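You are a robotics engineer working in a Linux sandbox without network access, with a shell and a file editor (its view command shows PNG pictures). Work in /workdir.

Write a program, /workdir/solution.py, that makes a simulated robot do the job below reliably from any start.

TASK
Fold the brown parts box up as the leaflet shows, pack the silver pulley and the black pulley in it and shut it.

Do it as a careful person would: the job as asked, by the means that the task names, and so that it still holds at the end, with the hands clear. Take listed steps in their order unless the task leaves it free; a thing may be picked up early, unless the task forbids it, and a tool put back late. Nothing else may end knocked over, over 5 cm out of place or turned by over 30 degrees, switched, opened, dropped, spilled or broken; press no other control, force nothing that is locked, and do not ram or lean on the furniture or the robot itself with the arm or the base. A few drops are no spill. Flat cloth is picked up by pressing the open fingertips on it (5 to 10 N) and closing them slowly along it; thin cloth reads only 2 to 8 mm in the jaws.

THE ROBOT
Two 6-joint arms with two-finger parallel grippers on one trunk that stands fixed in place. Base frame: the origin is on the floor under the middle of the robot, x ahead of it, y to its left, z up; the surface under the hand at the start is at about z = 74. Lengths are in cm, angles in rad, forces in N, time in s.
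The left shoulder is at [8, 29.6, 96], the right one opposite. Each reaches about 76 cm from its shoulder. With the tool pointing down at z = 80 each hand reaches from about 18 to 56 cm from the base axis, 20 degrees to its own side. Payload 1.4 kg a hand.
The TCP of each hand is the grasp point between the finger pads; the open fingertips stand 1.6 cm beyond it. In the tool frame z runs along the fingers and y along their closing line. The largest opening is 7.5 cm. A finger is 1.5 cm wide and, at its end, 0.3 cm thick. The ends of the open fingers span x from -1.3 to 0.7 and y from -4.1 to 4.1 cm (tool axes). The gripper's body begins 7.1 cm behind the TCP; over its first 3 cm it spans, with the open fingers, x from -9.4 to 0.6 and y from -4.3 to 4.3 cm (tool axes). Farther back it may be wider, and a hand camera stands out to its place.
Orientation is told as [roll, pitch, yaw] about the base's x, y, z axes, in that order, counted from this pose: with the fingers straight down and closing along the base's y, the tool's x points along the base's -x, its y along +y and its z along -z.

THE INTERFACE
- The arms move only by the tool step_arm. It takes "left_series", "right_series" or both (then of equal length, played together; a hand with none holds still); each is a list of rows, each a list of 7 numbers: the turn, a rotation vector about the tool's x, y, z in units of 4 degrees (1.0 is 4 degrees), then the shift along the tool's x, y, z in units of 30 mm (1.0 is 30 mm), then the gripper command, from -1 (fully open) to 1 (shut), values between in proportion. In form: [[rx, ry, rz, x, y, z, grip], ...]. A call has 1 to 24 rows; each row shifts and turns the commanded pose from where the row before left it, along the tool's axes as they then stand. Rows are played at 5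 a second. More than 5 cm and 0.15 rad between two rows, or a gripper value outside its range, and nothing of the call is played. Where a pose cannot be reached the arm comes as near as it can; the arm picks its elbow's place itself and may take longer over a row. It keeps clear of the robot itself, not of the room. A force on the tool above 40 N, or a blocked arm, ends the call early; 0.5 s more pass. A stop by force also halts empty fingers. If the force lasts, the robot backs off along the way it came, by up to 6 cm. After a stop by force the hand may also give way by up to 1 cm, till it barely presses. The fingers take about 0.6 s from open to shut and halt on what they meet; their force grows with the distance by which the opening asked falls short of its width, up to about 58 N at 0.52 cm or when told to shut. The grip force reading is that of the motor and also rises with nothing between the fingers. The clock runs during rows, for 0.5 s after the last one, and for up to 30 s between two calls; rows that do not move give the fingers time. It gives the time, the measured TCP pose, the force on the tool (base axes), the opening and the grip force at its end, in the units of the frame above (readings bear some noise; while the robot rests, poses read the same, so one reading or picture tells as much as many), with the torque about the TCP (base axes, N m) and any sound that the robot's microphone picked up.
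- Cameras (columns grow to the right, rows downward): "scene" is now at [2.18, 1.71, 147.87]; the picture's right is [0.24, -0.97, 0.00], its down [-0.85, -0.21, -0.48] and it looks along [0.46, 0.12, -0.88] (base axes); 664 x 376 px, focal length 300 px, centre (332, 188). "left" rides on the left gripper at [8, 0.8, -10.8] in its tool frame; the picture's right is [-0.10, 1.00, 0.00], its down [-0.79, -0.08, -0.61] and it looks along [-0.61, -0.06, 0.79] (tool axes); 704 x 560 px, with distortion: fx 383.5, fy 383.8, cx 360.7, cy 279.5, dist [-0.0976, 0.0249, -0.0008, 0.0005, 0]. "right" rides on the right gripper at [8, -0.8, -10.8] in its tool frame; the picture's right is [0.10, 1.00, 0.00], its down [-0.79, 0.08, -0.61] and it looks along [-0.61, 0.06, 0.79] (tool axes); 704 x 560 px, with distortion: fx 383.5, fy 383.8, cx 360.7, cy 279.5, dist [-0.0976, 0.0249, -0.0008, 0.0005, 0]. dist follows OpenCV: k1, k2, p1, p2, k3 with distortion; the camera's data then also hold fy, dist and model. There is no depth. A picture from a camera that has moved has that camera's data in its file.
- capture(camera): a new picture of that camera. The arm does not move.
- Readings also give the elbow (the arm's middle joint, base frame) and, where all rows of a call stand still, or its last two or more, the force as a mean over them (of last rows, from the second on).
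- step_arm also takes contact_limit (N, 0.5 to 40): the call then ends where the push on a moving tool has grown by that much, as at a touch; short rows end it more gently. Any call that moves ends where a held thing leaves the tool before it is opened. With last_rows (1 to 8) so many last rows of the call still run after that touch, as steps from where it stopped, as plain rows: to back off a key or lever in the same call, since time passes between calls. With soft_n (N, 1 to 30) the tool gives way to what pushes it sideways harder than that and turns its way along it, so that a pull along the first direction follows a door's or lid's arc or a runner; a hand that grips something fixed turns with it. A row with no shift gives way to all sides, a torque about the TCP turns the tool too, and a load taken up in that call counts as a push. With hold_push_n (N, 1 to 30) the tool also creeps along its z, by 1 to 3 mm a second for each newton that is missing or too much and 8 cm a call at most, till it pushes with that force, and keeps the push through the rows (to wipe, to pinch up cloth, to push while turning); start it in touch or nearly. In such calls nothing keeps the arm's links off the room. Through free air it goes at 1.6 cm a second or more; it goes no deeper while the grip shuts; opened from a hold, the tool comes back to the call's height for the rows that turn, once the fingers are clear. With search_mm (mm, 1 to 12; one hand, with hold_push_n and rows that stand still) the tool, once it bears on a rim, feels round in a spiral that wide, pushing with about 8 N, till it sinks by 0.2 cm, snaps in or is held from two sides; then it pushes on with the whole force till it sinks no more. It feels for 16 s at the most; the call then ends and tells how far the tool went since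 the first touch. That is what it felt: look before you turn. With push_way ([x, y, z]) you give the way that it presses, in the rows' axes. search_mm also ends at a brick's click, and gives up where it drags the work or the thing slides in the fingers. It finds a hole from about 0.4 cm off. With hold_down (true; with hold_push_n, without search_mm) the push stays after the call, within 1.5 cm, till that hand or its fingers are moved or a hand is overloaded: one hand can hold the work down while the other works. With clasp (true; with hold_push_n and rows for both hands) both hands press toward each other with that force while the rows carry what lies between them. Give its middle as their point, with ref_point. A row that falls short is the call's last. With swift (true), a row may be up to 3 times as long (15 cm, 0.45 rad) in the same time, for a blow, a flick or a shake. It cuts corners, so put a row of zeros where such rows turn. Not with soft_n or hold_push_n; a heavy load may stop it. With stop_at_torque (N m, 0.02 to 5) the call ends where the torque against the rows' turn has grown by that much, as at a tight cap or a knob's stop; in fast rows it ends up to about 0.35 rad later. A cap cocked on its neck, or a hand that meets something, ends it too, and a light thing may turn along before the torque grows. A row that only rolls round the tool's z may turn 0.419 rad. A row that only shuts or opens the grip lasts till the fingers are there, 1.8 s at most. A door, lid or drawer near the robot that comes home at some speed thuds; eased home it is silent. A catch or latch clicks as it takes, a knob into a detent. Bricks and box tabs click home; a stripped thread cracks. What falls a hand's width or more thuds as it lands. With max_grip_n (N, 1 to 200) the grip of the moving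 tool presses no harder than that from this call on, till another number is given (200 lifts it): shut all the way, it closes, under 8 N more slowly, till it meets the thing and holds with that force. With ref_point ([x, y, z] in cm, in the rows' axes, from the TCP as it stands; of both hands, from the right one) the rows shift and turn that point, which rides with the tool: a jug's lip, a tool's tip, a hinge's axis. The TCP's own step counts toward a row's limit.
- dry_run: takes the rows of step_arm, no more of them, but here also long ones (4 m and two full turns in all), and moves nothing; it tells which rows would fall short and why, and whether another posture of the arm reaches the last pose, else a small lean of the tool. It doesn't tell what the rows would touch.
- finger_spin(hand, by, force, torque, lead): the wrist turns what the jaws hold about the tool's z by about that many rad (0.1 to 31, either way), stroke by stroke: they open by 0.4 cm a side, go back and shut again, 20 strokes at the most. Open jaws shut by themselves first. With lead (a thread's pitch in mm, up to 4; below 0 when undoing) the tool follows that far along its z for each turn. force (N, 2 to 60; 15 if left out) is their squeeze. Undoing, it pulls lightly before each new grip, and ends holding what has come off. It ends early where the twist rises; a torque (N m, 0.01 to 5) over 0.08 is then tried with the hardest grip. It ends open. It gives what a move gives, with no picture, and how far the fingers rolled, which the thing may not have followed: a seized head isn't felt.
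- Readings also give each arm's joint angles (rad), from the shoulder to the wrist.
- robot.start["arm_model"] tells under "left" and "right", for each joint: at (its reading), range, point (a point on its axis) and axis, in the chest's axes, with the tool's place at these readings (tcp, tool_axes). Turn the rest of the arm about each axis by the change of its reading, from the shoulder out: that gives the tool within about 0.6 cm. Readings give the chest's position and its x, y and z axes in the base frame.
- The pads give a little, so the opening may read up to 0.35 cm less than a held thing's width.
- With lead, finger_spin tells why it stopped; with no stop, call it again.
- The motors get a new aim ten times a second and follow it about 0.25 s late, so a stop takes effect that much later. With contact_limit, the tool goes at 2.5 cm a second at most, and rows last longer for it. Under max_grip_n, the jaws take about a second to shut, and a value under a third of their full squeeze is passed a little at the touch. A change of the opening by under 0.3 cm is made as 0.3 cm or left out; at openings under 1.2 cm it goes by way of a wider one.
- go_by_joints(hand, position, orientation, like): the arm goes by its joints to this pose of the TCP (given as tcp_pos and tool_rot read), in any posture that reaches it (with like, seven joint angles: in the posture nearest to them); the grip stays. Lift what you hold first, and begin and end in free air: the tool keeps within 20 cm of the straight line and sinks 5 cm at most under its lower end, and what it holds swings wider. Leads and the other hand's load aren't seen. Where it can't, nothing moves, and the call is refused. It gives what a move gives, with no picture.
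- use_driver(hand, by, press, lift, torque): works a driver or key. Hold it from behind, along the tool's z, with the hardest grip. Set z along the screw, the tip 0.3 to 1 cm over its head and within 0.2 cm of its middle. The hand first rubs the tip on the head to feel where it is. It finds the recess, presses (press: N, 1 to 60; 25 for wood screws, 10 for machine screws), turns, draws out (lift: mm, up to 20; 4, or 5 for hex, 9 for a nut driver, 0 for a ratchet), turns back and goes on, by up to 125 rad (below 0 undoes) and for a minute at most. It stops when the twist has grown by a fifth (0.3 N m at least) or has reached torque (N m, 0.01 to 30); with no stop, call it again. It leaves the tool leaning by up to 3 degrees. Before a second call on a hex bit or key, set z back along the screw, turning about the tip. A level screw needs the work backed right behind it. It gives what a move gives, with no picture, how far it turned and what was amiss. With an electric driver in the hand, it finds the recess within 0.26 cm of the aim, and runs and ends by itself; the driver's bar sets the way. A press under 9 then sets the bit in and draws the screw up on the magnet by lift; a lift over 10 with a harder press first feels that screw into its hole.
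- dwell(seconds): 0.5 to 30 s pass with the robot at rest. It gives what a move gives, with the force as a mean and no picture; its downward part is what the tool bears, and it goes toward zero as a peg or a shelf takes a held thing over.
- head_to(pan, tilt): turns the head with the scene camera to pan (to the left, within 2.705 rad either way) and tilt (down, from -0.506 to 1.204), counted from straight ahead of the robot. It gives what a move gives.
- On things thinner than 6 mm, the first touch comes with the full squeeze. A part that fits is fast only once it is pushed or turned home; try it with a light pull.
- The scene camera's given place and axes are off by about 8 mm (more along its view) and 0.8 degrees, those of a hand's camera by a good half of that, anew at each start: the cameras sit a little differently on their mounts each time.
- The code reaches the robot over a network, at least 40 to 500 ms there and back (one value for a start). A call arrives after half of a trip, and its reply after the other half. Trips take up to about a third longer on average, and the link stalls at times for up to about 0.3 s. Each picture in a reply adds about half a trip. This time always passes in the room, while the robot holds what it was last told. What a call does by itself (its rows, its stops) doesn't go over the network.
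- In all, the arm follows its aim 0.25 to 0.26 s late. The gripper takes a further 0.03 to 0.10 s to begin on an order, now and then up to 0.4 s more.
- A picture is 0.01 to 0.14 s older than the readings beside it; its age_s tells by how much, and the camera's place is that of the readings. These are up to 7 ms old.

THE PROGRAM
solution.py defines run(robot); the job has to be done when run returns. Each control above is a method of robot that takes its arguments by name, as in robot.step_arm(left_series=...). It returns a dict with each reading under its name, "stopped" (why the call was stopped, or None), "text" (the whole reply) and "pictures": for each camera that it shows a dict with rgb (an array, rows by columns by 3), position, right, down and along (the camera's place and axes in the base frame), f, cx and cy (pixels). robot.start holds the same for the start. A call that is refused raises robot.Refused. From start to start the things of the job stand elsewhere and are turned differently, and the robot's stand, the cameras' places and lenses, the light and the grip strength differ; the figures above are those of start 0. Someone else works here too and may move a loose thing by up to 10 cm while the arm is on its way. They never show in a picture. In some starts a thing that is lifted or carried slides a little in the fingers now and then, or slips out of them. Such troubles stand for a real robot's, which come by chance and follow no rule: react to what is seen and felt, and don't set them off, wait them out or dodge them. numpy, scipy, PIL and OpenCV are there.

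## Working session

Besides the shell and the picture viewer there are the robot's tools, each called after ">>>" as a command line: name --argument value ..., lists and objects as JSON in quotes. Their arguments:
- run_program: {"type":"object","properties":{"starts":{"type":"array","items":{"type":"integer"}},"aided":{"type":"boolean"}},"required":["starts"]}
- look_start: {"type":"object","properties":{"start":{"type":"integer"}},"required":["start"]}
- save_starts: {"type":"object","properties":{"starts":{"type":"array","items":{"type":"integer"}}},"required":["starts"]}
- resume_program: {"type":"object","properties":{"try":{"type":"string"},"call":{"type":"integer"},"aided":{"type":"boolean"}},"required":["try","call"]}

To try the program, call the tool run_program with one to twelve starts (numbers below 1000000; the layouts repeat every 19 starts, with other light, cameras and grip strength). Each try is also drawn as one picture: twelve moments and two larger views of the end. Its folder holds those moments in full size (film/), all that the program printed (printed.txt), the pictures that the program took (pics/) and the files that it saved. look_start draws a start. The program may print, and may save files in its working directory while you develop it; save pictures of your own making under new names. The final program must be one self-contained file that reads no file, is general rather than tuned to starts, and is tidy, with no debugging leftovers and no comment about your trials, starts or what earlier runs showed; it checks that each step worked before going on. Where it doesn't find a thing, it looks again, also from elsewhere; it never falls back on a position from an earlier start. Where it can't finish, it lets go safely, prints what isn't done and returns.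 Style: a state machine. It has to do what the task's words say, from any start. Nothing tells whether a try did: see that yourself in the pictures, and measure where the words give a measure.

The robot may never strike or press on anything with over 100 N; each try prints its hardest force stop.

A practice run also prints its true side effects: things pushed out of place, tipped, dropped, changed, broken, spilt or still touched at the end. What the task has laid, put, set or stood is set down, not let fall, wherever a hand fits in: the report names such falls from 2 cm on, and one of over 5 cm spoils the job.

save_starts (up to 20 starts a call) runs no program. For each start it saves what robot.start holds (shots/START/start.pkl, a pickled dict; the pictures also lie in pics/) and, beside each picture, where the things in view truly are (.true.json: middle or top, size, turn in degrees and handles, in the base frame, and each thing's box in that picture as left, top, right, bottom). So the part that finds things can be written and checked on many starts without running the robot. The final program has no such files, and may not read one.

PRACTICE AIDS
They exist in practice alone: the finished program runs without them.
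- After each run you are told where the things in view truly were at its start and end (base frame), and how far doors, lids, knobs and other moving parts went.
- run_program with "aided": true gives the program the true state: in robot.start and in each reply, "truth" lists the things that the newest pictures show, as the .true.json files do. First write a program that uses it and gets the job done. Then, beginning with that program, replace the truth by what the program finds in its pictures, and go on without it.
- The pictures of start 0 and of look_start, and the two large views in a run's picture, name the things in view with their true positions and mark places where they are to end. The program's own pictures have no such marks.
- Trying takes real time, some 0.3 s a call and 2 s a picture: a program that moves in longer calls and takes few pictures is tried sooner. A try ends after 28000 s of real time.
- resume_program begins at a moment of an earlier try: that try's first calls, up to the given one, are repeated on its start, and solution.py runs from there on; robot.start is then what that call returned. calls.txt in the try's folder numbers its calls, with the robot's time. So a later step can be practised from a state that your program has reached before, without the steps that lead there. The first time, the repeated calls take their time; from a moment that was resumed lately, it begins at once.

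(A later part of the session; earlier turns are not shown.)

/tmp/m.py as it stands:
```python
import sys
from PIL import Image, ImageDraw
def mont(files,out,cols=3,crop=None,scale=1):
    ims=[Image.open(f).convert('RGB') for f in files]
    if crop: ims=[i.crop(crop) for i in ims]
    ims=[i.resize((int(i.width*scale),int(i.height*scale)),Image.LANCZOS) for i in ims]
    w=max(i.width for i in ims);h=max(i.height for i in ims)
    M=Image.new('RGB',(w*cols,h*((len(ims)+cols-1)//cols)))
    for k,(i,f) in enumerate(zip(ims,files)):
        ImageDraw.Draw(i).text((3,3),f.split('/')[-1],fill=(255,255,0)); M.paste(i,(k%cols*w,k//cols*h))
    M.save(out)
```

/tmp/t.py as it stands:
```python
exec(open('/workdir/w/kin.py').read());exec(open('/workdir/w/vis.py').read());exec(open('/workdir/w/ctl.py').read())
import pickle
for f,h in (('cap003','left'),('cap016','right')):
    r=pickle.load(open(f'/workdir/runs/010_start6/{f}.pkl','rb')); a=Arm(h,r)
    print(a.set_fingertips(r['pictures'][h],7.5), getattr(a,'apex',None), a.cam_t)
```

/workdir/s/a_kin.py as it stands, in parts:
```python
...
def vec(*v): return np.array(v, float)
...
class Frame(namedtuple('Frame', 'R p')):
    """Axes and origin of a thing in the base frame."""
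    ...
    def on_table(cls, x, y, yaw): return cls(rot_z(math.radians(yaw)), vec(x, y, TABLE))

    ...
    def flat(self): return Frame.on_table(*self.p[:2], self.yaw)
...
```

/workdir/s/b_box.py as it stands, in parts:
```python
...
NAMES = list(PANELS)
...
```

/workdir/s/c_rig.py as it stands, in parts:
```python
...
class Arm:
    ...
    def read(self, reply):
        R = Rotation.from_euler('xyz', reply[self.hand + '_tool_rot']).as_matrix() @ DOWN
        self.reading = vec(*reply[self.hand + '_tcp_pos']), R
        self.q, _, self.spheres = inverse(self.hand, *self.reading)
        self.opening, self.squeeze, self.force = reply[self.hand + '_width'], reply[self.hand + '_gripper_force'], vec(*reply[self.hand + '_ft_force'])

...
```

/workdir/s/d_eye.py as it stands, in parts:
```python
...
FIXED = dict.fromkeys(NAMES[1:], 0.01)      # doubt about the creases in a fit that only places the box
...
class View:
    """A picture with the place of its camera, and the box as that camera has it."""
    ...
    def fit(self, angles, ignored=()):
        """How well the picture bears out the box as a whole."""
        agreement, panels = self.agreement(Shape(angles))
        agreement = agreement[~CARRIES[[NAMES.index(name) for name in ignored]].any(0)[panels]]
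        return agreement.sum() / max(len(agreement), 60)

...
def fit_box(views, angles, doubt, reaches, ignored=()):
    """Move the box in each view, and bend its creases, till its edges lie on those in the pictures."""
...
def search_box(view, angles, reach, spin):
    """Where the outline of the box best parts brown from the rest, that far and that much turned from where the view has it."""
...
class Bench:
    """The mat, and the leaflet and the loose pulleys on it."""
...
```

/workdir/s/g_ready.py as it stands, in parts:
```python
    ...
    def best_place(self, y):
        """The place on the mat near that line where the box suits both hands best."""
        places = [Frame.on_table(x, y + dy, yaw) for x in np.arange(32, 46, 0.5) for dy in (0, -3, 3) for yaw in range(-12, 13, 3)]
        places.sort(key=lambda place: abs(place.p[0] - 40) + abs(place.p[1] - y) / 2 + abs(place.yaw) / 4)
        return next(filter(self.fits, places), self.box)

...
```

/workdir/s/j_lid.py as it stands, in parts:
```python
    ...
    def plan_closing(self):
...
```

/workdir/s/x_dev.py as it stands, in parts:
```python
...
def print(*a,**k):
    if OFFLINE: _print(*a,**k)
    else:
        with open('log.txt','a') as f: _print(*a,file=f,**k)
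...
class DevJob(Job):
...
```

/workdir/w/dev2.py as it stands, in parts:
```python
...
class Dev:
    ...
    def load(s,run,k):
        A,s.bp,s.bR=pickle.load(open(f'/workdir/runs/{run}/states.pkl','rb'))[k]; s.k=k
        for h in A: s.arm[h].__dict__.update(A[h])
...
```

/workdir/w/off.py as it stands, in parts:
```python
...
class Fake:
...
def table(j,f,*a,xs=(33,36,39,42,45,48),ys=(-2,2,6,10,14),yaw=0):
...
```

View /tmp/o.png

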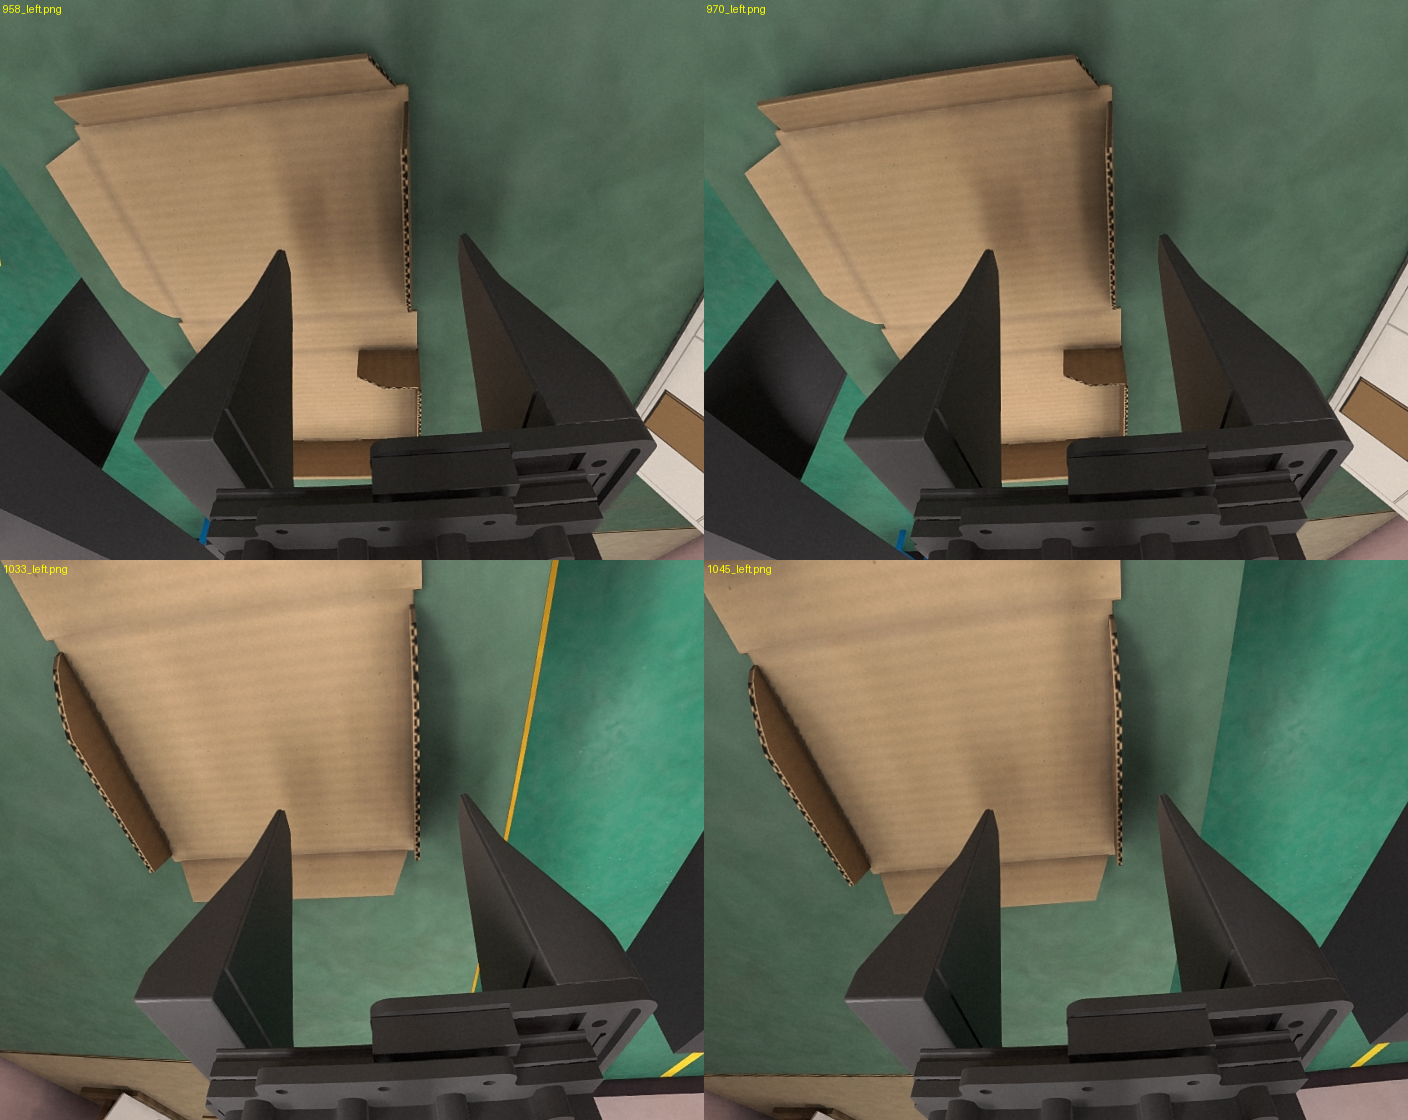

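```bash
cd /workdir && cat w/off.py; cat /tmp/a.py | head -50; cat s/g_ready.py | sed -n '1,75p'; sed -n '80,140p' s/x_dev.py; cat s/t.py
```

```text
OFFLINE=1
import sys,glob,pickle,time
src=''.join(open(f).read() for f in sorted(glob.glob('/workdir/s/[a-x]_*.py')))
exec(src)
def loadv(f):
    d=unplain(pickle.load(open(f,'rb'))); p=d['pic']
    cam=d['eye'] or Frame(np.array([p['right'],p['down'],p['along']]).T,p['position'])
    return View(p,cam,d['box']),d
def draw(v,angles,sc=1):
    im=cv2.resize(v.rgb,None,fx=sc,fy=sc,interpolation=cv2.INTER_CUBIC); sh=Shape(angles); e=v.edges(sh)
    if not len(e.panel): return im
    _,st,cl=v.answers(e,2 if v.close else 1)
    for p,s,c,b,g in zip(e.pixels,st.max(1),cl,e.bare,e.sign):
        col=(0,0,255) if not c else (255,0,0) if s<0.035 else (0,255,0) if b else (255,255,0) if g==1 else (0,255,255) if g<0 else (255,255,255)
        cv2.circle(im,tuple(np.round(((p+.5)*sc-.5)*16).astype(int).tolist()),int(14 if sc==1 else 20),col,-1,cv2.LINE_AA,4)
    return im
def mont(ims,cols,out='/workdir/w/a.png'):
    H=max(i.shape[0] for i in ims);W=max(i.shape[1] for i in ims); o=np.zeros((H*((len(ims)+cols-1)//cols),W*cols,3),'u1')
    for k,i in enumerate(ims): o[k//cols*H:k//cols*H+i.shape[0],k%cols*W:k%cols*W+i.shape[1]]=i
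    cv2.imwrite(out,o[...,::-1])
def ang(A): return ' '.join(f'{SHORT[k]}={A[k]:.1f}' for k in A if abs(A[k])>1.5)
def loads(f):
    d=unplain(pickle.load(open(f,'rb'))); box=d['before'][0].flat()
    return [View(r['pic'],r['eye'],box) for r in d['raw']],d
class Fake:
    class Refused(Exception): pass
    def __init__(s): s.start=pickle.load(open('/workdir/shots/6/start.pkl','rb'))
def job(run,k):
    j=DevJob(Fake(),run,k); return j
class Stop(Exception): pass
def dry(j,f,*a):
    """run a step up to its first call to the robot"""
    def stop(*a,**k): raise Stop()
    j.rig.call=stop; j.rig.park=stop; box=j.box; t=time.time()
    j.drag=lambda g: setattr(j,'box',g)
    try: getattr(j,f)(*a)
    except Stop: pass
    except Setback as e: print('SETBACK',e)
    print('  %.1fs'%(time.time()-t)); j.box=box
def table(j,f,*a,xs=(33,36,39,42,45,48),ys=(-2,2,6,10,14),yaw=0):
    print(f,a,'yaw',yaw)
    for y in ys:
        row=[]
        for x in xs:
            j.box=Frame.on_table(x,y,yaw)
            def ch(plan,what,good=0): row.append(plan()[0]); raise Stop
            j.choose=ch
            try: getattr(j,f)(*a)
            except Stop: pass
        print(y,np.array(row).round(2))
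exec(open('/workdir/w/off.py').read())
def sim(run,k,f,*a,squeeze=20):
    j=job(run,k); gaps=[]; n=[0]
    for h,arm in j.arms.items(): arm.q=arm.posture(*arm.goal)[0]; arm.reading=forward(h,arm.q)[:2]
    play=j.rig.play
    def p(tracks,**o):
        for h,t in tracks.items(): gaps.extend(gap_to_body(inverse(h,x[0],x[1])[2]) for x in t)
        play(tracks,**o)
    j.rig.play=p
    def call(name,**kw):
        n[0]+=1
        for h,arm in j.arms.items():
            arm.q=arm.posture(*arm.goal)[0]; arm.reading=forward(h,arm.q)[:2]; arm.opening=arm.width+(0.6 if squeeze else 0); arm.squeeze=squeeze; arm.force=-arm.push
        return dict(text='',stopped=None)
    j.rig.call=call; j.sense=lambda *a,**k: []; j.drag=lambda g: (print('drag to',g.p,g.yaw),setattr(j,'box',g)); j.r={}
    t=time.time(); getattr(j,f)(*a); print(f,a,'calls',n[0],'least gap %.2f'%min(gaps),'%.1fs'%(time.time()-t)); return j
j=sim('209_start37',1196,'close_lid',squeeze=0)
tf=Job.tuck_flap; Job.tuck_flap=lambda s,*a: tf(s,*a) and False
j=sim('209_start37',1196,'close_lid',squeeze=0)
j=sim('209_start20',303,'bite','left side')
j=job('209_start54',996)
j=sim('209_start54',996,'bite','left wing')
j=sim('209_start54',996,'bite','right wing')
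j=sim('209_start54',832,'plan_lock') if 0 else 0
    # ---- getting ready

    def survey(self):
        """Find the blank and what stands round it with the scene camera."""
        self.rig.rest()
        for pan, tilt in ((0.1, 1.02), (0.45, 0.95), (-0.3, 0.95)):
            self.rig.call('head_to', pan=pan, tilt=tilt)
            self.scene, self.box = None, Frame.on_table(42, 15, 0)
            view = self.view('scene')
            view.box = search_box(view, self.angles, 22, 60)
            fit_box([view], self.angles, FIXED, (24, 12, 6, 3))
            if view.fit(self.angles) > 0.45:
                self.box, self.rig.bench = view.box.flat(), Bench(view)
                return self.spot_pulleys(view)
        raise Setback('the blank is not in sight')

    def viewpoints(self, hand, height, count=8):
        """Poses in which a hand's camera sees much of the blank, with the joints as different as may be."""
        arm, random = self.arms[hand], np.random.default_rng(0)
        tips = random.uniform((27, -15, TABLE + height), (56, 40, TABLE + height + 5), (2500, 3))
        axes = np.array([tool(*angles) for angles in random.uniform((-120, -30, -28), (120, 20, 28), (len(tips), 3))])
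        seen = arm.mount.into(np.einsum('nji,nkj->nki', axes, self.box.out(RIM[RIM_CREASE == 0][::4]) - tips[:, None]) + TIP)
        u, v = np.moveaxis(np.abs(seen[..., :2] / np.maximum(seen[..., 2:], 0.1) + [0, 0.3]), -1, 0)
        merit = np.sum((u < 0.8) * (v < 0.36) * np.minimum(1, 25 / np.linalg.norm(seen, axis=-1)), 1) * (self.rig.room(hand, tips, axes)[0] > 0.2)
        good = np.argsort(-merit)[:max(20, np.sum(merit > 0.55 * merit.max()))]
        joints, chosen = arm.posture(tips[good], axes[good])[0] * [2, 2, 2, 1, 1, 0.7], [0]
        while len(chosen) < count:
            chosen.append(np.argmax(cdist(joints, joints[chosen]).min(1)))
        return [(tips[i], axes[i]) for i in good[chosen]]

    def calibrate(self, hand, height):
        """Learn from a hand's pictures of the blank where its camera and fingertips truly are."""
        arm, sightings = self.arms[hand], []
        first = not arm.offset.any()
        for tip, R in self.viewpoints(hand, height):
            try:
                self.rig.travel(hand, tip, R, OPEN)
            except Setback:
                continue
            view = self.view(hand)
            arm.find_fingertips(view)
            view.play = vec(0.08, 0.08, 0.1, 3, 3, 2)
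            if first:
                view.box = search_box(view, self.angles, 6, 9)
            fit_box([view], self.angles, FIXED, (40, 24, 24, 12, 6, 3, 2))
            self.note('sighting', hand, view.fit(self.angles), self.box.into(view.box.p), np.degrees(rotvec(view.box.R @ self.box.R.T)))
            if view.fit(self.angles) > 0.45:
                sightings.append((arm.q, view.camera_for(self.box)))
                if first:
                    arm.calibrate(sightings)
        self.rig.park(hand)
        before = self.box
        self.sense()
        if apart(self.box, before) > 0.7 or len(sightings) < 4:
            arm.forget(first)
            raise Setback(f'the {hand} hand has not seen the blank well')
        self.box = before
        arm.calibrate(sightings)

    def calibrate_scene(self):
        view = self.view('scene')
        view.play = vec(0.015, 0.015, 0.06, 1.5, 1.5, 1)
        fit_box([view], self.angles, FIXED, (24, 12, 6, 3, 2))
        self.scene = view.camera_for(self.box)

    def best_place(self, y):
        """The place on the mat near that line where the box suits both hands best."""
        places = [Frame.on_table(x, y + dy, yaw) for x in np.arange(32, 46, 0.5) for dy in (0, -3, 3) for yaw in range(-12, 13, 3)]
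        places.sort(key=lambda place: abs(place.p[0] - 40) + abs(place.p[1] - y) / 2 + abs(place.yaw) / 4)
        return next(filter(self.fits, places), self.box)

    # ---- the pulleys

    def spot_pulleys(self, view=None):
        """Note where the pulleys lie that have not been set down in the box."""
        bad={k:v for k,v in bad.items() if abs(v[0]-v[1])>(5 if k in [c[0] for c in changed] else 12)}
        if bad or changed or s.verbose or ag[0].mean()<0.25: print('  see',s.k,hand,(s.tB.into(s.box.p) if s.tB else None),' '.join('%d/%.2f'%(len(a),a.mean()) for a in ag if len(a)),*[f'{SHORT[n]}={s.angles[n]:.0f}' for n,_,_ in changed],*[f'BAD {SHORT[k]} {a:.0f} true {b:.0f}' for k,(a,b) in bad.items()])
        if s.trust:
            if 'wall top' in s.tA and 'inner wall' in s.tA and abs(s.angles['wall top']-s.tA['wall top'])>7: s.angles.update({k:s.tA[k] for k in('wall top','inner wall')}); bad.pop('wall top',0); bad.pop('inner wall',0)
            for k,(a,b) in bad.items():
                if abs(a-b)>7: s.angles[k]=b
        return views
    def drag(s,goal):
        super().drag(goal); s.mark('dragged')
    def truth(s):
        s.rig.call('capture',camera='scene'); s.box=true_frame(s.r) or s.box; s.angles.update(true_state(s.r)[1])
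    def calibrate(s,hand,height):
        super().calibrate(hand,height); s.note('  true box',s.tB and s.tB.into(s.box.p),s.tB and s.box.yaw-s.tB.yaw)
    def set_scene(s):
        s.scene=None; s.truth(); v=s.view('scene'); v.play=vec(.015,.015,.06,1.5,1.5,1); fit_box([v],s.angles,dict.fromkeys(s.angles,0.01),(24,12,6,3,2))
        s.scene=Frame(s.box.R@v.box.R.T@v.camera.R,s.box.out(v.box.into(v.camera.p)))
def plain(o):
    if isinstance(o,Bench): return ('@nt','mkbench',[plain(o.__dict__)])
    if isinstance(o,tuple) and hasattr(o,'_fields'): return ('@nt',type(o).__name__,[plain(v) for v in o])
    if isinstance(o,dict): return {k:plain(v) for k,v in o.items()}
    if isinstance(o,(list,tuple)): return type(o)(plain(v) for v in o)
    return o
def unplain(o):
    if isinstance(o,tuple) and len(o)==3 and isinstance(o[0],str) and o[0]=='@nt': return globals()[o[1]](*[unplain(v) for v in o[2]])
    if isinstance(o,dict): return {k:unplain(v) for k,v in o.items()}
    if isinstance(o,(list,tuple)): return type(o)(unplain(v) for v in o)
    return o
def mkbench(d):
    b=Bench.__new__(Bench); b.__dict__.update(d); return b


PATIENCE=3
def run(robot):
    j=DevJob(robot); j.limit=1350
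    try: j.run()
    except SystemExit as e: print(e)
```

```bash
cd /workdir && cat s/c_rig.py
```

```text
# ---------------------------------------------------------------- moving the arms

OPEN = 7.5
RESTING = vec(-0.45, -0.1, 1.75, 1.25, math.pi / 2, 0)  # joint angles of a parked arm
MOST_GIVE = vec(0.16, 0.16, 0.16, 0.2, 0.2, 0.2)      # how far beyond its place a joint may be aimed, in rad
# tip: the middle between the fingertips; push: their force in N; at: where that acts, from the tip
Way = namedtuple('Way', 'tip R width push rows at', defaults=(None, NONE, 1, NONE))


def shifted(way, by): return way._replace(tip=way.tip + by)


class Setback(Exception):
    """A step did not go as planned."""


class Arm:
    """One arm: what it was told, what it reads and how its readings differ from the truth."""

    def __init__(self, hand, reply):
        self.hand = hand
        along, right = unit([-8, -0.8 * SIGN[hand], 10.43]), unit([-0.1 * SIGN[hand], 1, 0])
        self.mount = Frame(np.stack([right, np.cross(along, right), along], 1), vec(8, 0.8 * SIGN[hand], -10.8))
        self.eye, self.apexes = self.mount, []
        self.offset, self.shift = np.zeros(6), np.zeros(3)
        self.read(reply)
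        self.width = self.opening
        self.stand_still()

    def read(self, reply):
        R = Rotation.from_euler('xyz', reply[self.hand + '_tool_rot']).as_matrix() @ DOWN
        self.reading = vec(*reply[self.hand + '_tcp_pos']), R
        self.q, _, self.spheres = inverse(self.hand, *self.reading)
        self.opening, self.squeeze, self.force = reply[self.hand + '_width'], reply[self.hand + '_gripper_force'], vec(*reply[self.hand + '_ft_force'])

    def stand_still(self):
        self.aim, self.goal, self.push, self.trim, self.in_step = self.reading, self.actual(), NONE, NONE, False

    def actual(self, q=None):
        """Fingertips and tool axes at these joint readings."""
        tcp, R, _ = forward(self.hand, (self.q if q is None else q) + self.offset)
        return tcp + R @ TIP + self.shift, R

    def posture(self, tip, R):
        """Joint readings, margin and spheres of the arm with its fingertips there."""
        q, margin, spheres = inverse(self.hand, tip - self.shift - R @ TIP, R)
        q = q - self.offset
        return q, np.minimum(margin, np.minimum(q - LOWEST, HIGHEST - q).min(-1)), spheres

    def give(self, q, push, at):
        """How far the soft joints yield under a push."""
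        return forward(self.hand, q)[2].T @ np.r_[push, np.cross(at, push)] / 100 / STIFFNESS

    def command(self, tip, R, push, at):
        """The pose to ask for, so that the joints exert the push. The robot refuses one that would meet its body,
        so a hand that presses down close to the body also pushes away from it."""
        q = self.posture(tip + self.trim, R)[0]
        for away in np.arange(0, 0.25 * abs(push[2]) + 0.01, 0.3):
            give = self.give(q, push, at) + self.give(q, X * away, NONE)
            pose = forward(self.hand, np.clip(q + give / max(1, np.abs(give / MOST_GIVE).max()), LOWEST + 0.02, HIGHEST - 0.02))[:2]
            if gap_to_body(inverse(self.hand, *pose)[2]) > 1.2:
                break
        return pose

    def lag(self):
        """By how much the big joints stand off their aim, beyond what the force on the tool explains."""
        return np.abs(inverse(self.hand, *self.aim)[0] - self.q + self.give(self.q, self.force, NONE))[:3].max()

    def camera(self):
        tip, R = self.actual()
        return Frame(R @ self.eye.R, tip + R @ (self.eye.p - TIP))

    def forget(self, everything):
        if everything:
            self.offset, self.shift, self.eye = np.zeros(6), NONE, self.mount
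            self.stand_still()

    def find_fingertips(self, view):
        """Note where the middle between the open fingertips lies in the camera's own frame."""
        half, camera = self.opening / 2 + 0.1, view.camera
        seen = [finger_apex(view.rgb, view.project(camera.out(self.mount.into(APEX + Y * side * half)))) for side in (-1, 1)]
        if all(pixel is not None for pixel in seen):
            rays = view.rays(seen) @ camera.R
            depths = np.linalg.lstsq(self.mount.R @ rays.T * [-1, 1], 2 * half * Y, rcond=None)[0]
            self.apexes.append(depths @ rays / 2)

    def calibrate(self, sightings):
        """Fit the errors of the joints and of the camera's mount to (joint readings, true frame of the camera)."""
        apex = np.median(self.apexes or [self.mount.into(APEX)], 0)

        def misfit(v):
            parts = [v / vec(0.05, 0.015, 0.015, 0.04, 0.04, 0.03, 3, 3, 3, 0.008, 0.008, 0.008)]
            for q, camera in sightings:
                tcp, R, _ = forward(self.hand, q + v[:6])
                parts += [(camera.out(apex) - tcp - R @ APEX - v[6:9]) / 0.08, rotvec(camera.R @ (R @ turn(v[9:]) @ self.mount.R).T) / 0.003]
            return np.concatenate(parts)
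        fit, goal = least_squares(misfit, np.zeros(12), loss='soft_l1', f_scale=2), self.posture(*self.goal)[0]
        self.offset, self.shift, R = fit.x[:6], fit.x[6:9], turn(fit.x[9:]) @ self.mount.R
        self.eye, self.goal = Frame(R, APEX - R @ apex), self.actual(goal)


class Rig:
    """Both arms, moved by fingertip poses."""

    def __init__(self, robot):
        self.robot = robot
        self.arms = {hand: Arm(hand, robot.start) for hand in SIGN}
        self.bench, self.clicks, self.clock = None, 0, robot.start['clock']

    def call(self, name, **arguments):
        try:
            reply = getattr(self.robot, name)(**arguments)
        except self.robot.Refused as refusal:
            raise Setback(f'{name} was refused: {refusal}')
        self.clicks += reply['text'].count('click')
        self.clock = reply.get('clock', self.clock)
        for arm in self.arms.values():
            if arm.hand + '_tcp_pos' in reply:
                arm.read(reply)
        return reply

    def wait(self, seconds): self.call('dwell', seconds=seconds)

    def room(self, hand, tip, R):
        """How comfortably an arm takes a pose (below 0: not at all), and its spheres."""
        _, margin, spheres = self.arms[hand].posture(tip, R)
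        # A pose under the table stands for a hand that presses on it.
        held_up = spheres + self.arms[hand].shift + Z * np.maximum(TABLE - tip[..., None, 2:], 0)
        gap = np.minimum(gap_to_body(spheres), (held_up[..., 2] - RADII - TABLE + 1)[..., BULK].min(-1))
        if self.bench:
            gap = np.minimum(gap, (self.bench.gap(held_up) - RADII).min(-1))
        return np.minimum(margin, gap / 10), spheres

    def move(self, ways, frame=BASE, pace=3.0, **options):
        """Take the fingertips of one or both hands through their ways, given in that frame."""
        tracks = {}
        for hand, path in ways.items():
            arm, tracks[hand] = self.arms[hand], []
            for way in path:
                (tip0, R0), tip, R, push = arm.goal, frame.out(way.tip), frame.R @ way.R, frame.R @ way.push
                spin, width = rotvec(R0.T @ R), arm.width if way.width is None else way.width
                n = math.ceil(max(np.linalg.norm(tip - tip0) / pace, np.linalg.norm(spin) / (0.04 * pace),
                                  np.linalg.norm(push - arm.push) / 3, way.rows) - 1e-6)
                for t in np.arange(1, n + 1) / n:
                    pose = arm.command(tip0 + t * (tip - tip0), R0 @ turn(t * spin), arm.push + t * (push - arm.push), frame.R @ way.at)
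                    tracks[hand].append((*pose, arm.width + t * (width - arm.width)))
                arm.goal, arm.push, arm.width = (tip, R), push, width
        self.play(tracks, **options)

    def play(self, tracks, **options):
        """Send lists of commanded poses and openings as rows."""
        count = max(map(len, tracks.values()))
        queue = [{hand: track[min(i, len(track) - 1)] for hand, track in tracks.items()} for i in range(count)]
        while queue:
            series, sources = {hand: [] for hand in queue[0]}, []
            for i, targets in enumerate(queue):
                while len(sources) < 24 and (not sources or sources[-1] != (i, True)):
                    sources.append((i, all([self.add_row(series[hand], self.arms[hand], *targets[hand]) for hand in series])))
            reply = self.call('step_arm', **{hand + '_series': rows for hand, rows in series.items()}, **options)
            if 'left the tool' in reply['text']:
                # A panel has sprung from between the fingers, which makes both arms forget what they were told.
                row = int(reply['text'].split('stopped in row ')[1].split()[0]) if 'stopped in row ' in reply['text'] else len(sources)
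                targets, *queue = queue[sources[row - 1][0]:]
                for hand, arm in self.arms.items():
                    if hand in targets or arm.push.any():
                        self.tell(hand, *targets.get(hand, arm.aim)[:2])
                    else:
                        arm.stand_still()
            elif reply['stopped'] or 'short by' in reply['text'] or 'out of reach' in reply['text']:
                for arm in self.arms.values():
                    arm.stand_still()
                if not reply['stopped']:
                    for hand, arm in self.arms.items():
                        self.tell(hand, *arm.aim)
                raise Setback(f'the move was cut short ({reply["stopped"] or "out of reach"})')
            else:
                queue = queue[sources[-1][0] + sources[-1][1]:]
                for hand, arm in self.arms.items():
                    if arm.push.any() and arm.lag() > 0.07:
                        self.tell(hand, *arm.aim)

    @staticmethod
    def add_row(rows, arm, tcp, R, width):
        """Append the longest row toward a pose and tell whether it gets there."""
        shift, spin = arm.aim[1].T @ (tcp - arm.aim[0]), rotvec(arm.aim[1].T @ R)
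        share = 1 / max(1, np.linalg.norm(shift) / 4.5, np.linalg.norm(spin) / 0.14)
        grip = np.clip(1 - 2 * width / OPEN, -1, 1)
        rows.append([float(v) for v in (*spin * share / math.radians(4), *shift * share / 3, grip)])
        arm.aim = arm.aim[0] + arm.aim[1] @ shift * share, arm.aim[1] @ turn(spin * share)
        return share == 1

    def tell(self, hand, tcp, R):
        """Give an arm its pose outright, so that the pose which the next rows count from is known."""
        self.call('go_by_joints', hand=hand, position=tcp.tolist(), orientation=Rotation.from_matrix(R @ DOWN).as_euler('xyz').tolist())
        self.arms[hand].aim, self.arms[hand].in_step = (tcp, R), True

    def get_in_step(self, hand):
        arm = self.arms[hand]
        q = np.clip(arm.q - vec(0, 0.06, 0, 0, 0, 0), LOWEST + 0.08, HIGHEST - 0.08)
        self.tell(hand, *forward(hand, q)[:2])
        arm.goal, arm.push = arm.actual(q), NONE

    def route(self, hand, start, end, height):
        """Joint readings from one posture to another, arched up to that height over the table."""
        arm = self.arms[hand]
        (tip0, _), (tip1, _) = arm.actual(start), arm.actual(end)
        length = np.linalg.norm(tip1 - tip0) + 10 * np.abs(end - start)[3:].max()
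        n, route = max(2, math.ceil(max(length / 2.6, np.abs(end - start).max() / 0.09))), []
        for t in np.arange(1, n + 1) / n:
            q = start + t * (end - start)
            tip = arm.actual(q)[0]
            least = min(max(TABLE + height, min(tip0[2], tip1[2])), tip0[2] + 1.5 * t * length, tip1[2] + 1.5 * (1 - t) * length)
            q[1] -= max(0, least - tip[2]) / np.linalg.norm((tip - shoulder(hand))[:2])
            route.append(np.clip(q, LOWEST + 0.02, HIGHEST - 0.02))
        return route

    def travel(self, hand, tip, R, width=None, frame=BASE, height=10):
        """Go through free air to a pose, by way of the resting posture where the direct way is tight."""
        self.travel_to_posture(hand, self.arms[hand].posture(frame.out(tip), frame.R @ R)[0], width, height)

    def travel_to_posture(self, hand, end, width=None, height=10):
        arm, other = self.arms[hand], self.arms[OTHER[hand]]
        if not arm.in_step:
            self.get_in_step(hand)
        start = arm.posture(*arm.goal)[0]
        beside = inverse(other.hand, *other.aim)[2]

        def ease(route):
            room, spheres = self.room(hand, *map(np.array, zip(*map(arm.actual, route))))
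            return min(room.min(), rooms_between(spheres, beside[None])[0], 0.1) - 0.0002 * len(route)

        def backed_off(q):
            tip, R = arm.actual(q)
            return [arm.posture(tip + offset, R)[0] for offset in (vec(0, 10 * SIGN[hand], 2), vec(-6, 8 * SIGN[hand], 2), vec(7, 8 * SIGN[hand], 2), 6 * Z)]
        route = self.route(hand, start, end, height)
        if ease(route) < 0.08:
            tucked = [np.r_[q[0], RESTING[1:4], q[4:]] for q in (start, end)]
            vias = [[q] for q in backed_off(start) + backed_off(end)] + [tucked, [tucked[0], RESTING, tucked[1]]]
            route = max([route] + [sum((self.route(hand, a, b, height) for a, b in zip([start] + via, via + [end])), []) for via in vias], key=ease)
        arm.width = arm.width if width is None else width
        arm.goal, arm.push, arm.trim = arm.actual(end), NONE, NONE
        self.play({hand: [(*forward(hand, q)[:2], arm.width) for q in route]})

    def park(self, hand, height=10):
        arm = self.arms[hand]
        if np.abs(arm.q - RESTING).max() > 0.1:
            self.travel_to_posture(hand, RESTING, max(arm.width, 1.5), height)

    def retreat(self, hand):
        """Draw a hand back from what it touches, by the way that leaves the most room."""
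        arm, other = self.arms[hand], self.arms[OTHER[hand]]
        tip, R = arm.actual()

        def ease(back):
            room, spheres = self.room(hand, tip + np.outer((0.3, 0.6, 1), back), np.array([R] * 3))
            return min(room.min(), rooms_between(spheres, other.spheres[None])[0], 0.06) + 0.002 * (back[2] - back @ R[:, 2]) - 0.002 * np.linalg.norm(back)
        back = max([7 * unit(way + 0.6 * aside) for way in (Z, -R[:, 2]) for aside in (NONE, X, -X, Y, -Y)], key=ease)
        arm.trim, width = NONE, min(OPEN, arm.opening + 1.5 * (arm.opening > 0.2))
        self.move({hand: [Way(tip, R, width, rows=5), Way(tip + back, R, rows=6)]}, max_grip_n=200)

    def rest(self):
        """Park both arms, the outer one first."""
        for hand in sorted(SIGN, key=lambda hand: -SIGN[hand] * self.arms[hand].reading[0][1]):
            self.park(hand)
```

```bash
cd /workdir && ls runs/210_start52/pics | sort -n | head -8 | tr '\n' ' '; cat runs/210_start52/pics/$(ls runs/210_start52/pics | sort -n | grep json | head -1); head -30 runs/210_start52/printed.txt; cat > w/un.py <<'E'
exec(open('/workdir/w/off.py').read())
import json,os
def pic(run,name):
    d=json.load(open(f'/workdir/runs/{run}/pics/{name}.json')); d['rgb']=cv2.imread(f'/workdir/runs/{run}/pics/{name}.png')[...,::-1].copy(); return d
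def pics(run,cam='scene'): return sorted([os.path.basename(f)[:-4] for f in glob.glob(f'/workdir/runs/{run}/pics/*_{cam}.png')],key=lambda n:int(n.split('_')[0]))
def sview(run,name,box):
    p=pic(run,name); axes=Rotation.from_matrix(np.array([p['right'],p['down'],p['along']]).T).as_matrix()
    return View(p,Frame(axes,vec(*p['position'])),box)
def ujob(run,name=None):
    j=DevJob(Fake()); j.r={}
    v=sview(run,name or pics(run)[0],Frame.on_table(42,15,0)); v.box=search_box(v,j.angles,22,60); fit_box([v],j.angles,FIXED,(24,12,6,3))
    j.box,j.rig.bench=v.box.flat(),Bench(v); print('blank',j.box.p,j.box.yaw,v.fit(j.angles),'leaflet',j.rig.bench.leaflet.p,j.rig.bench.leaflet.yaw); return j
PACKED={**dict.fromkeys(NAMES[1:],90.),'back wall':31,'lid':0,'left wing':95,'right wing':95,'flap':50}
E
cat > /tmp/b.py <<'E'
exec(open('/workdir/w/un.py').read())
print(pics('210_start52')[:4])
j=ujob('210_start52')
j.angles=dict(PACKED); j.home=j.best_place(3); print(j.home.p,j.home.yaw)
j.box=Frame.on_table(39.2,2.7,-1); j.drag=lambda g:(print('drag',g.p,g.yaw))
print(j.plan_closing())
table(j,'plan_closing',xs=(36,38,40,42,44),ys=(-6,-2,2,6))
E
python3 /tmp/b.py
```

```text
000_left.json 000_left.png 000_right.json 000_right.png 000_scene.json 000_scene.png 007_scene.json 007_scene.png {"position": [22.69, 14.19, 110.26], "right": [0.0999, 0.995, -0.0061], "down": [0.7874, -0.0754, 0.6118], "along": [0.6083, -0.066, -0.791], "f": 383.5, "cx": 360.7, "cy": 279.5, "fy": 383.8, "dist": [-0.0976, 0.0249, -0.0008, 0.0005, 0], "model": "radial", "age_s": 0.096}0 s: survey
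9 s: learn the hands
125 s: clear the pulleys away
207 s: centre the blank
  box slid to 40.6, 9.4, turned by 11 degrees
  box slid to 40.1, 8.3, turned by 4 degrees
418 s: raise the sides
  right side at -0 degrees
  box slid to 40.6, 8.5, turned by -1 degrees
  right side at 20 degrees
  right side at 44 degrees
  right side at 75 degrees
  right side at 97 degrees
  left side at 19 degrees
  left side at 46 degrees
  left side at 73 degrees
  left side at 89 degrees
1015 s: fold the ears
  box slid to 38.2, 8.5, turned by -1 degrees
  right front ear at 90 degrees, right side at 86 degrees
  right back ear at 76 degrees, right side at 92 degrees
  right back ear at 92 degrees, right side at 92 degrees
  box slid to 40.6, 7.9, turned by -5 degrees
  left back ear at 89 degrees, left side at 81 degrees
  box slid to 43.1, 7.5, turned by -2 degrees
  left front ear at 95 degrees, left side at 89 degrees
1473 s: bend the hem
  wall top at -0 degrees
  wall top at -0 degrees
  wall top at -0 degrees
['000_scene', '007_scene', '008_scene', '035_scene']
blank [40.36 14.51 74.  ] 39.25678845490612 0.8129941172329069 leaflet [58.75 14.   74.  ] 35.0
[39.5  3.  74. ] 0.0
0 worth the lid -0.09 
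(Pusher(hand='left', yaw=60, slant=55, x=-6, crease=0), Guide(hand='right', yaw=0, pitch=-10, x=3))
plan_closing () yaw 0
-6 [-0.09 -0.09 -0.09 -0.09 -0.12]
-2 [-0.09 -0.09 -0.09 -0.09 -0.09]
2 [-0.09 -0.09 -0.09 -0.12  -inf]
6 [-0.09 -0.11 -0.14 -0.4   -inf]
```

```bash
cd /workdir && sed -i "s/j=ujob('210_start52')/j=ujob('210_start52','008_scene')/" /tmp/b.py && python3 /tmp/b.py; sed -n '/^class Bench/,/^def /p' s/d_eye.py
```

```text
['000_scene', '007_scene', '008_scene', '035_scene']
blank [40.34 14.5  74.  ] 39.25507052615601 0.7889849323653327 leaflet [69.75 19.   74.  ] 4.0
[40.  3. 74.] 0.0
0 worth the lid -0.02 
(Pusher(hand='left', yaw=0, slant=55, x=6, crease=0), Guide(hand='right', yaw=0, pitch=-20, x=-3))
plan_closing () yaw 0
-6 [-0.09 -0.02 -0.02 -0.02 -0.02]
-2 [-0.09 -0.02 -0.02 -0.02 -0.02]
2 [-0.09 -0.02 -0.02 -0.02 -0.05]
6 [-0.09 -0.02 -0.05 -0.05 -0.11]
class Bench:
    """The mat, and the leaflet and the loose pulleys on it."""

    def __init__(self, view):
        self.pulleys = []
        blank = cv2.convexHull(view.project(view.box.out(RIM)).astype('i4'))
        covered = cv2.fillConvexPoly(np.zeros(view.mat.shape, 'u1'), blank, 1)
        beside = (cv2.dilate(covered, disc(15)) > 0) & view.mat
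        mat = view.mat & (np.abs(view.red - np.median(view.red[beside])) < 0.22)
        labels = cv2.connectedComponents(cv2.morphologyEx(mat.astype('u1'), cv2.MORPH_OPEN, disc(5)), connectivity=4)[1]
        main = labels == np.argmax(np.bincount(labels[beside])[1:]) + 1
        corners = cv2.convexHull(np.argwhere(main | (covered > 0) & view.card)[:, ::-1].astype('i4'))
        self.outline = view.on_level(corners, TABLE)[:, :2].astype('f4')

        def border(inset):
            return np.array([vec(0, y, 0) + unit(LEAFLET_TOP) * inset for y in np.linspace(-20, 20, 20)] +
                            [LEAFLET_TOP * t + Y * side * (LEAFLET_HALF - inset) for t in np.linspace(0.04, 0.25, 6) for side in (-1, 1)])
        contrast, place = cv2.GaussianBlur((~view.card & ~view.mat).astype('f4') - view.mat, (0, 0), 1), vec(66, 15, 0)
        for inset, reaches, steps in ((2, (24, 33, 36), (1.5, 1.5, 4)), (0.6, (2, 2, 4), (0.25, 0.5, 1))):
            places, scores = search(view, contrast, border(inset), border(-inset), *map(around, place, reaches, steps))
            place = places[np.argmax(scores)]
        self.leaflet = Frame.on_table(*place)

    def on_mat(self, points):
        """How far inside the mat's edge points lie."""
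        return np.array([cv2.pointPolygonTest(self.outline, (float(p[0]), float(p[1])), True) for p in points])

    def leaflet_gap(self, points):
        x, y, z = np.moveaxis(self.leaflet.into(points), -1, 0)
        return np.max([(z * LEAFLET_TOP[0] - x * LEAFLET_TOP[2]) / np.linalg.norm(LEAFLET_TOP), np.abs(y) - LEAFLET_HALF, z - LEAFLET_TOP[2]], 0)

    def gap(self, points):
        """How far points are from the leaflet and the loose pulleys."""
        return np.min([self.leaflet_gap(points)] + [np.maximum(np.linalg.norm(points[..., :2] - place, axis=-1) - PULLEY_RADIUS, points[..., 2] - TABLE - PULLEY_HEIGHT)
                                                    for place in self.pulleys], 0)

    def spot_pulleys(self, view, arms):
        """The two best round things in a scene picture that are neither mat nor card, nor part of an arm or the leaflet."""
        dark = view.rgb[..., 0] < 0.45 * view.level
        contrast = cv2.GaussianBlur((~view.mat & (~view.card | dark | (view.red > 0.35))).astype('f4'), (0, 0), 0.7)
        places, scores = search(view, contrast, np.r_[ring(0.8, 2.4, 6), ring(2, 2.4)], ring(4.2, 1.6), np.arange(16, 80, 0.5), np.arange(-50, 50, 0.5))
        found = []
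        while len(found) < 2 and scores.max() > 0.4:
            top = vec(*places[np.argmax(scores), :2], TABLE + PULLEY_HEIGHT)
            scores[np.linalg.norm(places[:, :2] - top[:2], axis=1) < 4] = 0
            sight = top + np.outer(np.arange(60), unit(view.camera.p - top))
            hidden = min(self.leaflet_gap(sight).min(), *((cdist(sight, arm.spheres) - RADII).min() for arm in arms)) < 2.5
            if self.on_mat([top])[0] > 0 and not hidden:
                found.append(top[:2])
        return found


def ring_place(view, near, reach, least):
```

```bash
cd /workdir && ls runs/210_start39/pics | grep png | sort -n | tail -5 | tr '\n' ' '; ls runs/210_start19/pics | grep png | sort -n | tail -5| tr '\n' ' '; python3 -c "
import sys,glob; sys.path.insert(0,'/tmp')
from m import *
f=lambda r: sorted(glob.glob('runs/%s/pics/*scene.png'%r),key=lambda n:int(n.split('/')[-1].split('_')[0]))
mont(['runs/210_start52/pics/1152_scene.png','runs/210_start52/pics/1231_scene.png',f('210_start39')[-2],f('210_start19')[-2]],'/tmp/o.png',2,(50,40,450,300),2)"
```

```text
1058_right.png 1068_scene.png 1074_scene.png 1076_scene.png 1113_scene.png 1088_right.png 1098_scene.png 1104_scene.png 1106_scene.png 1143_scene.png 
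```

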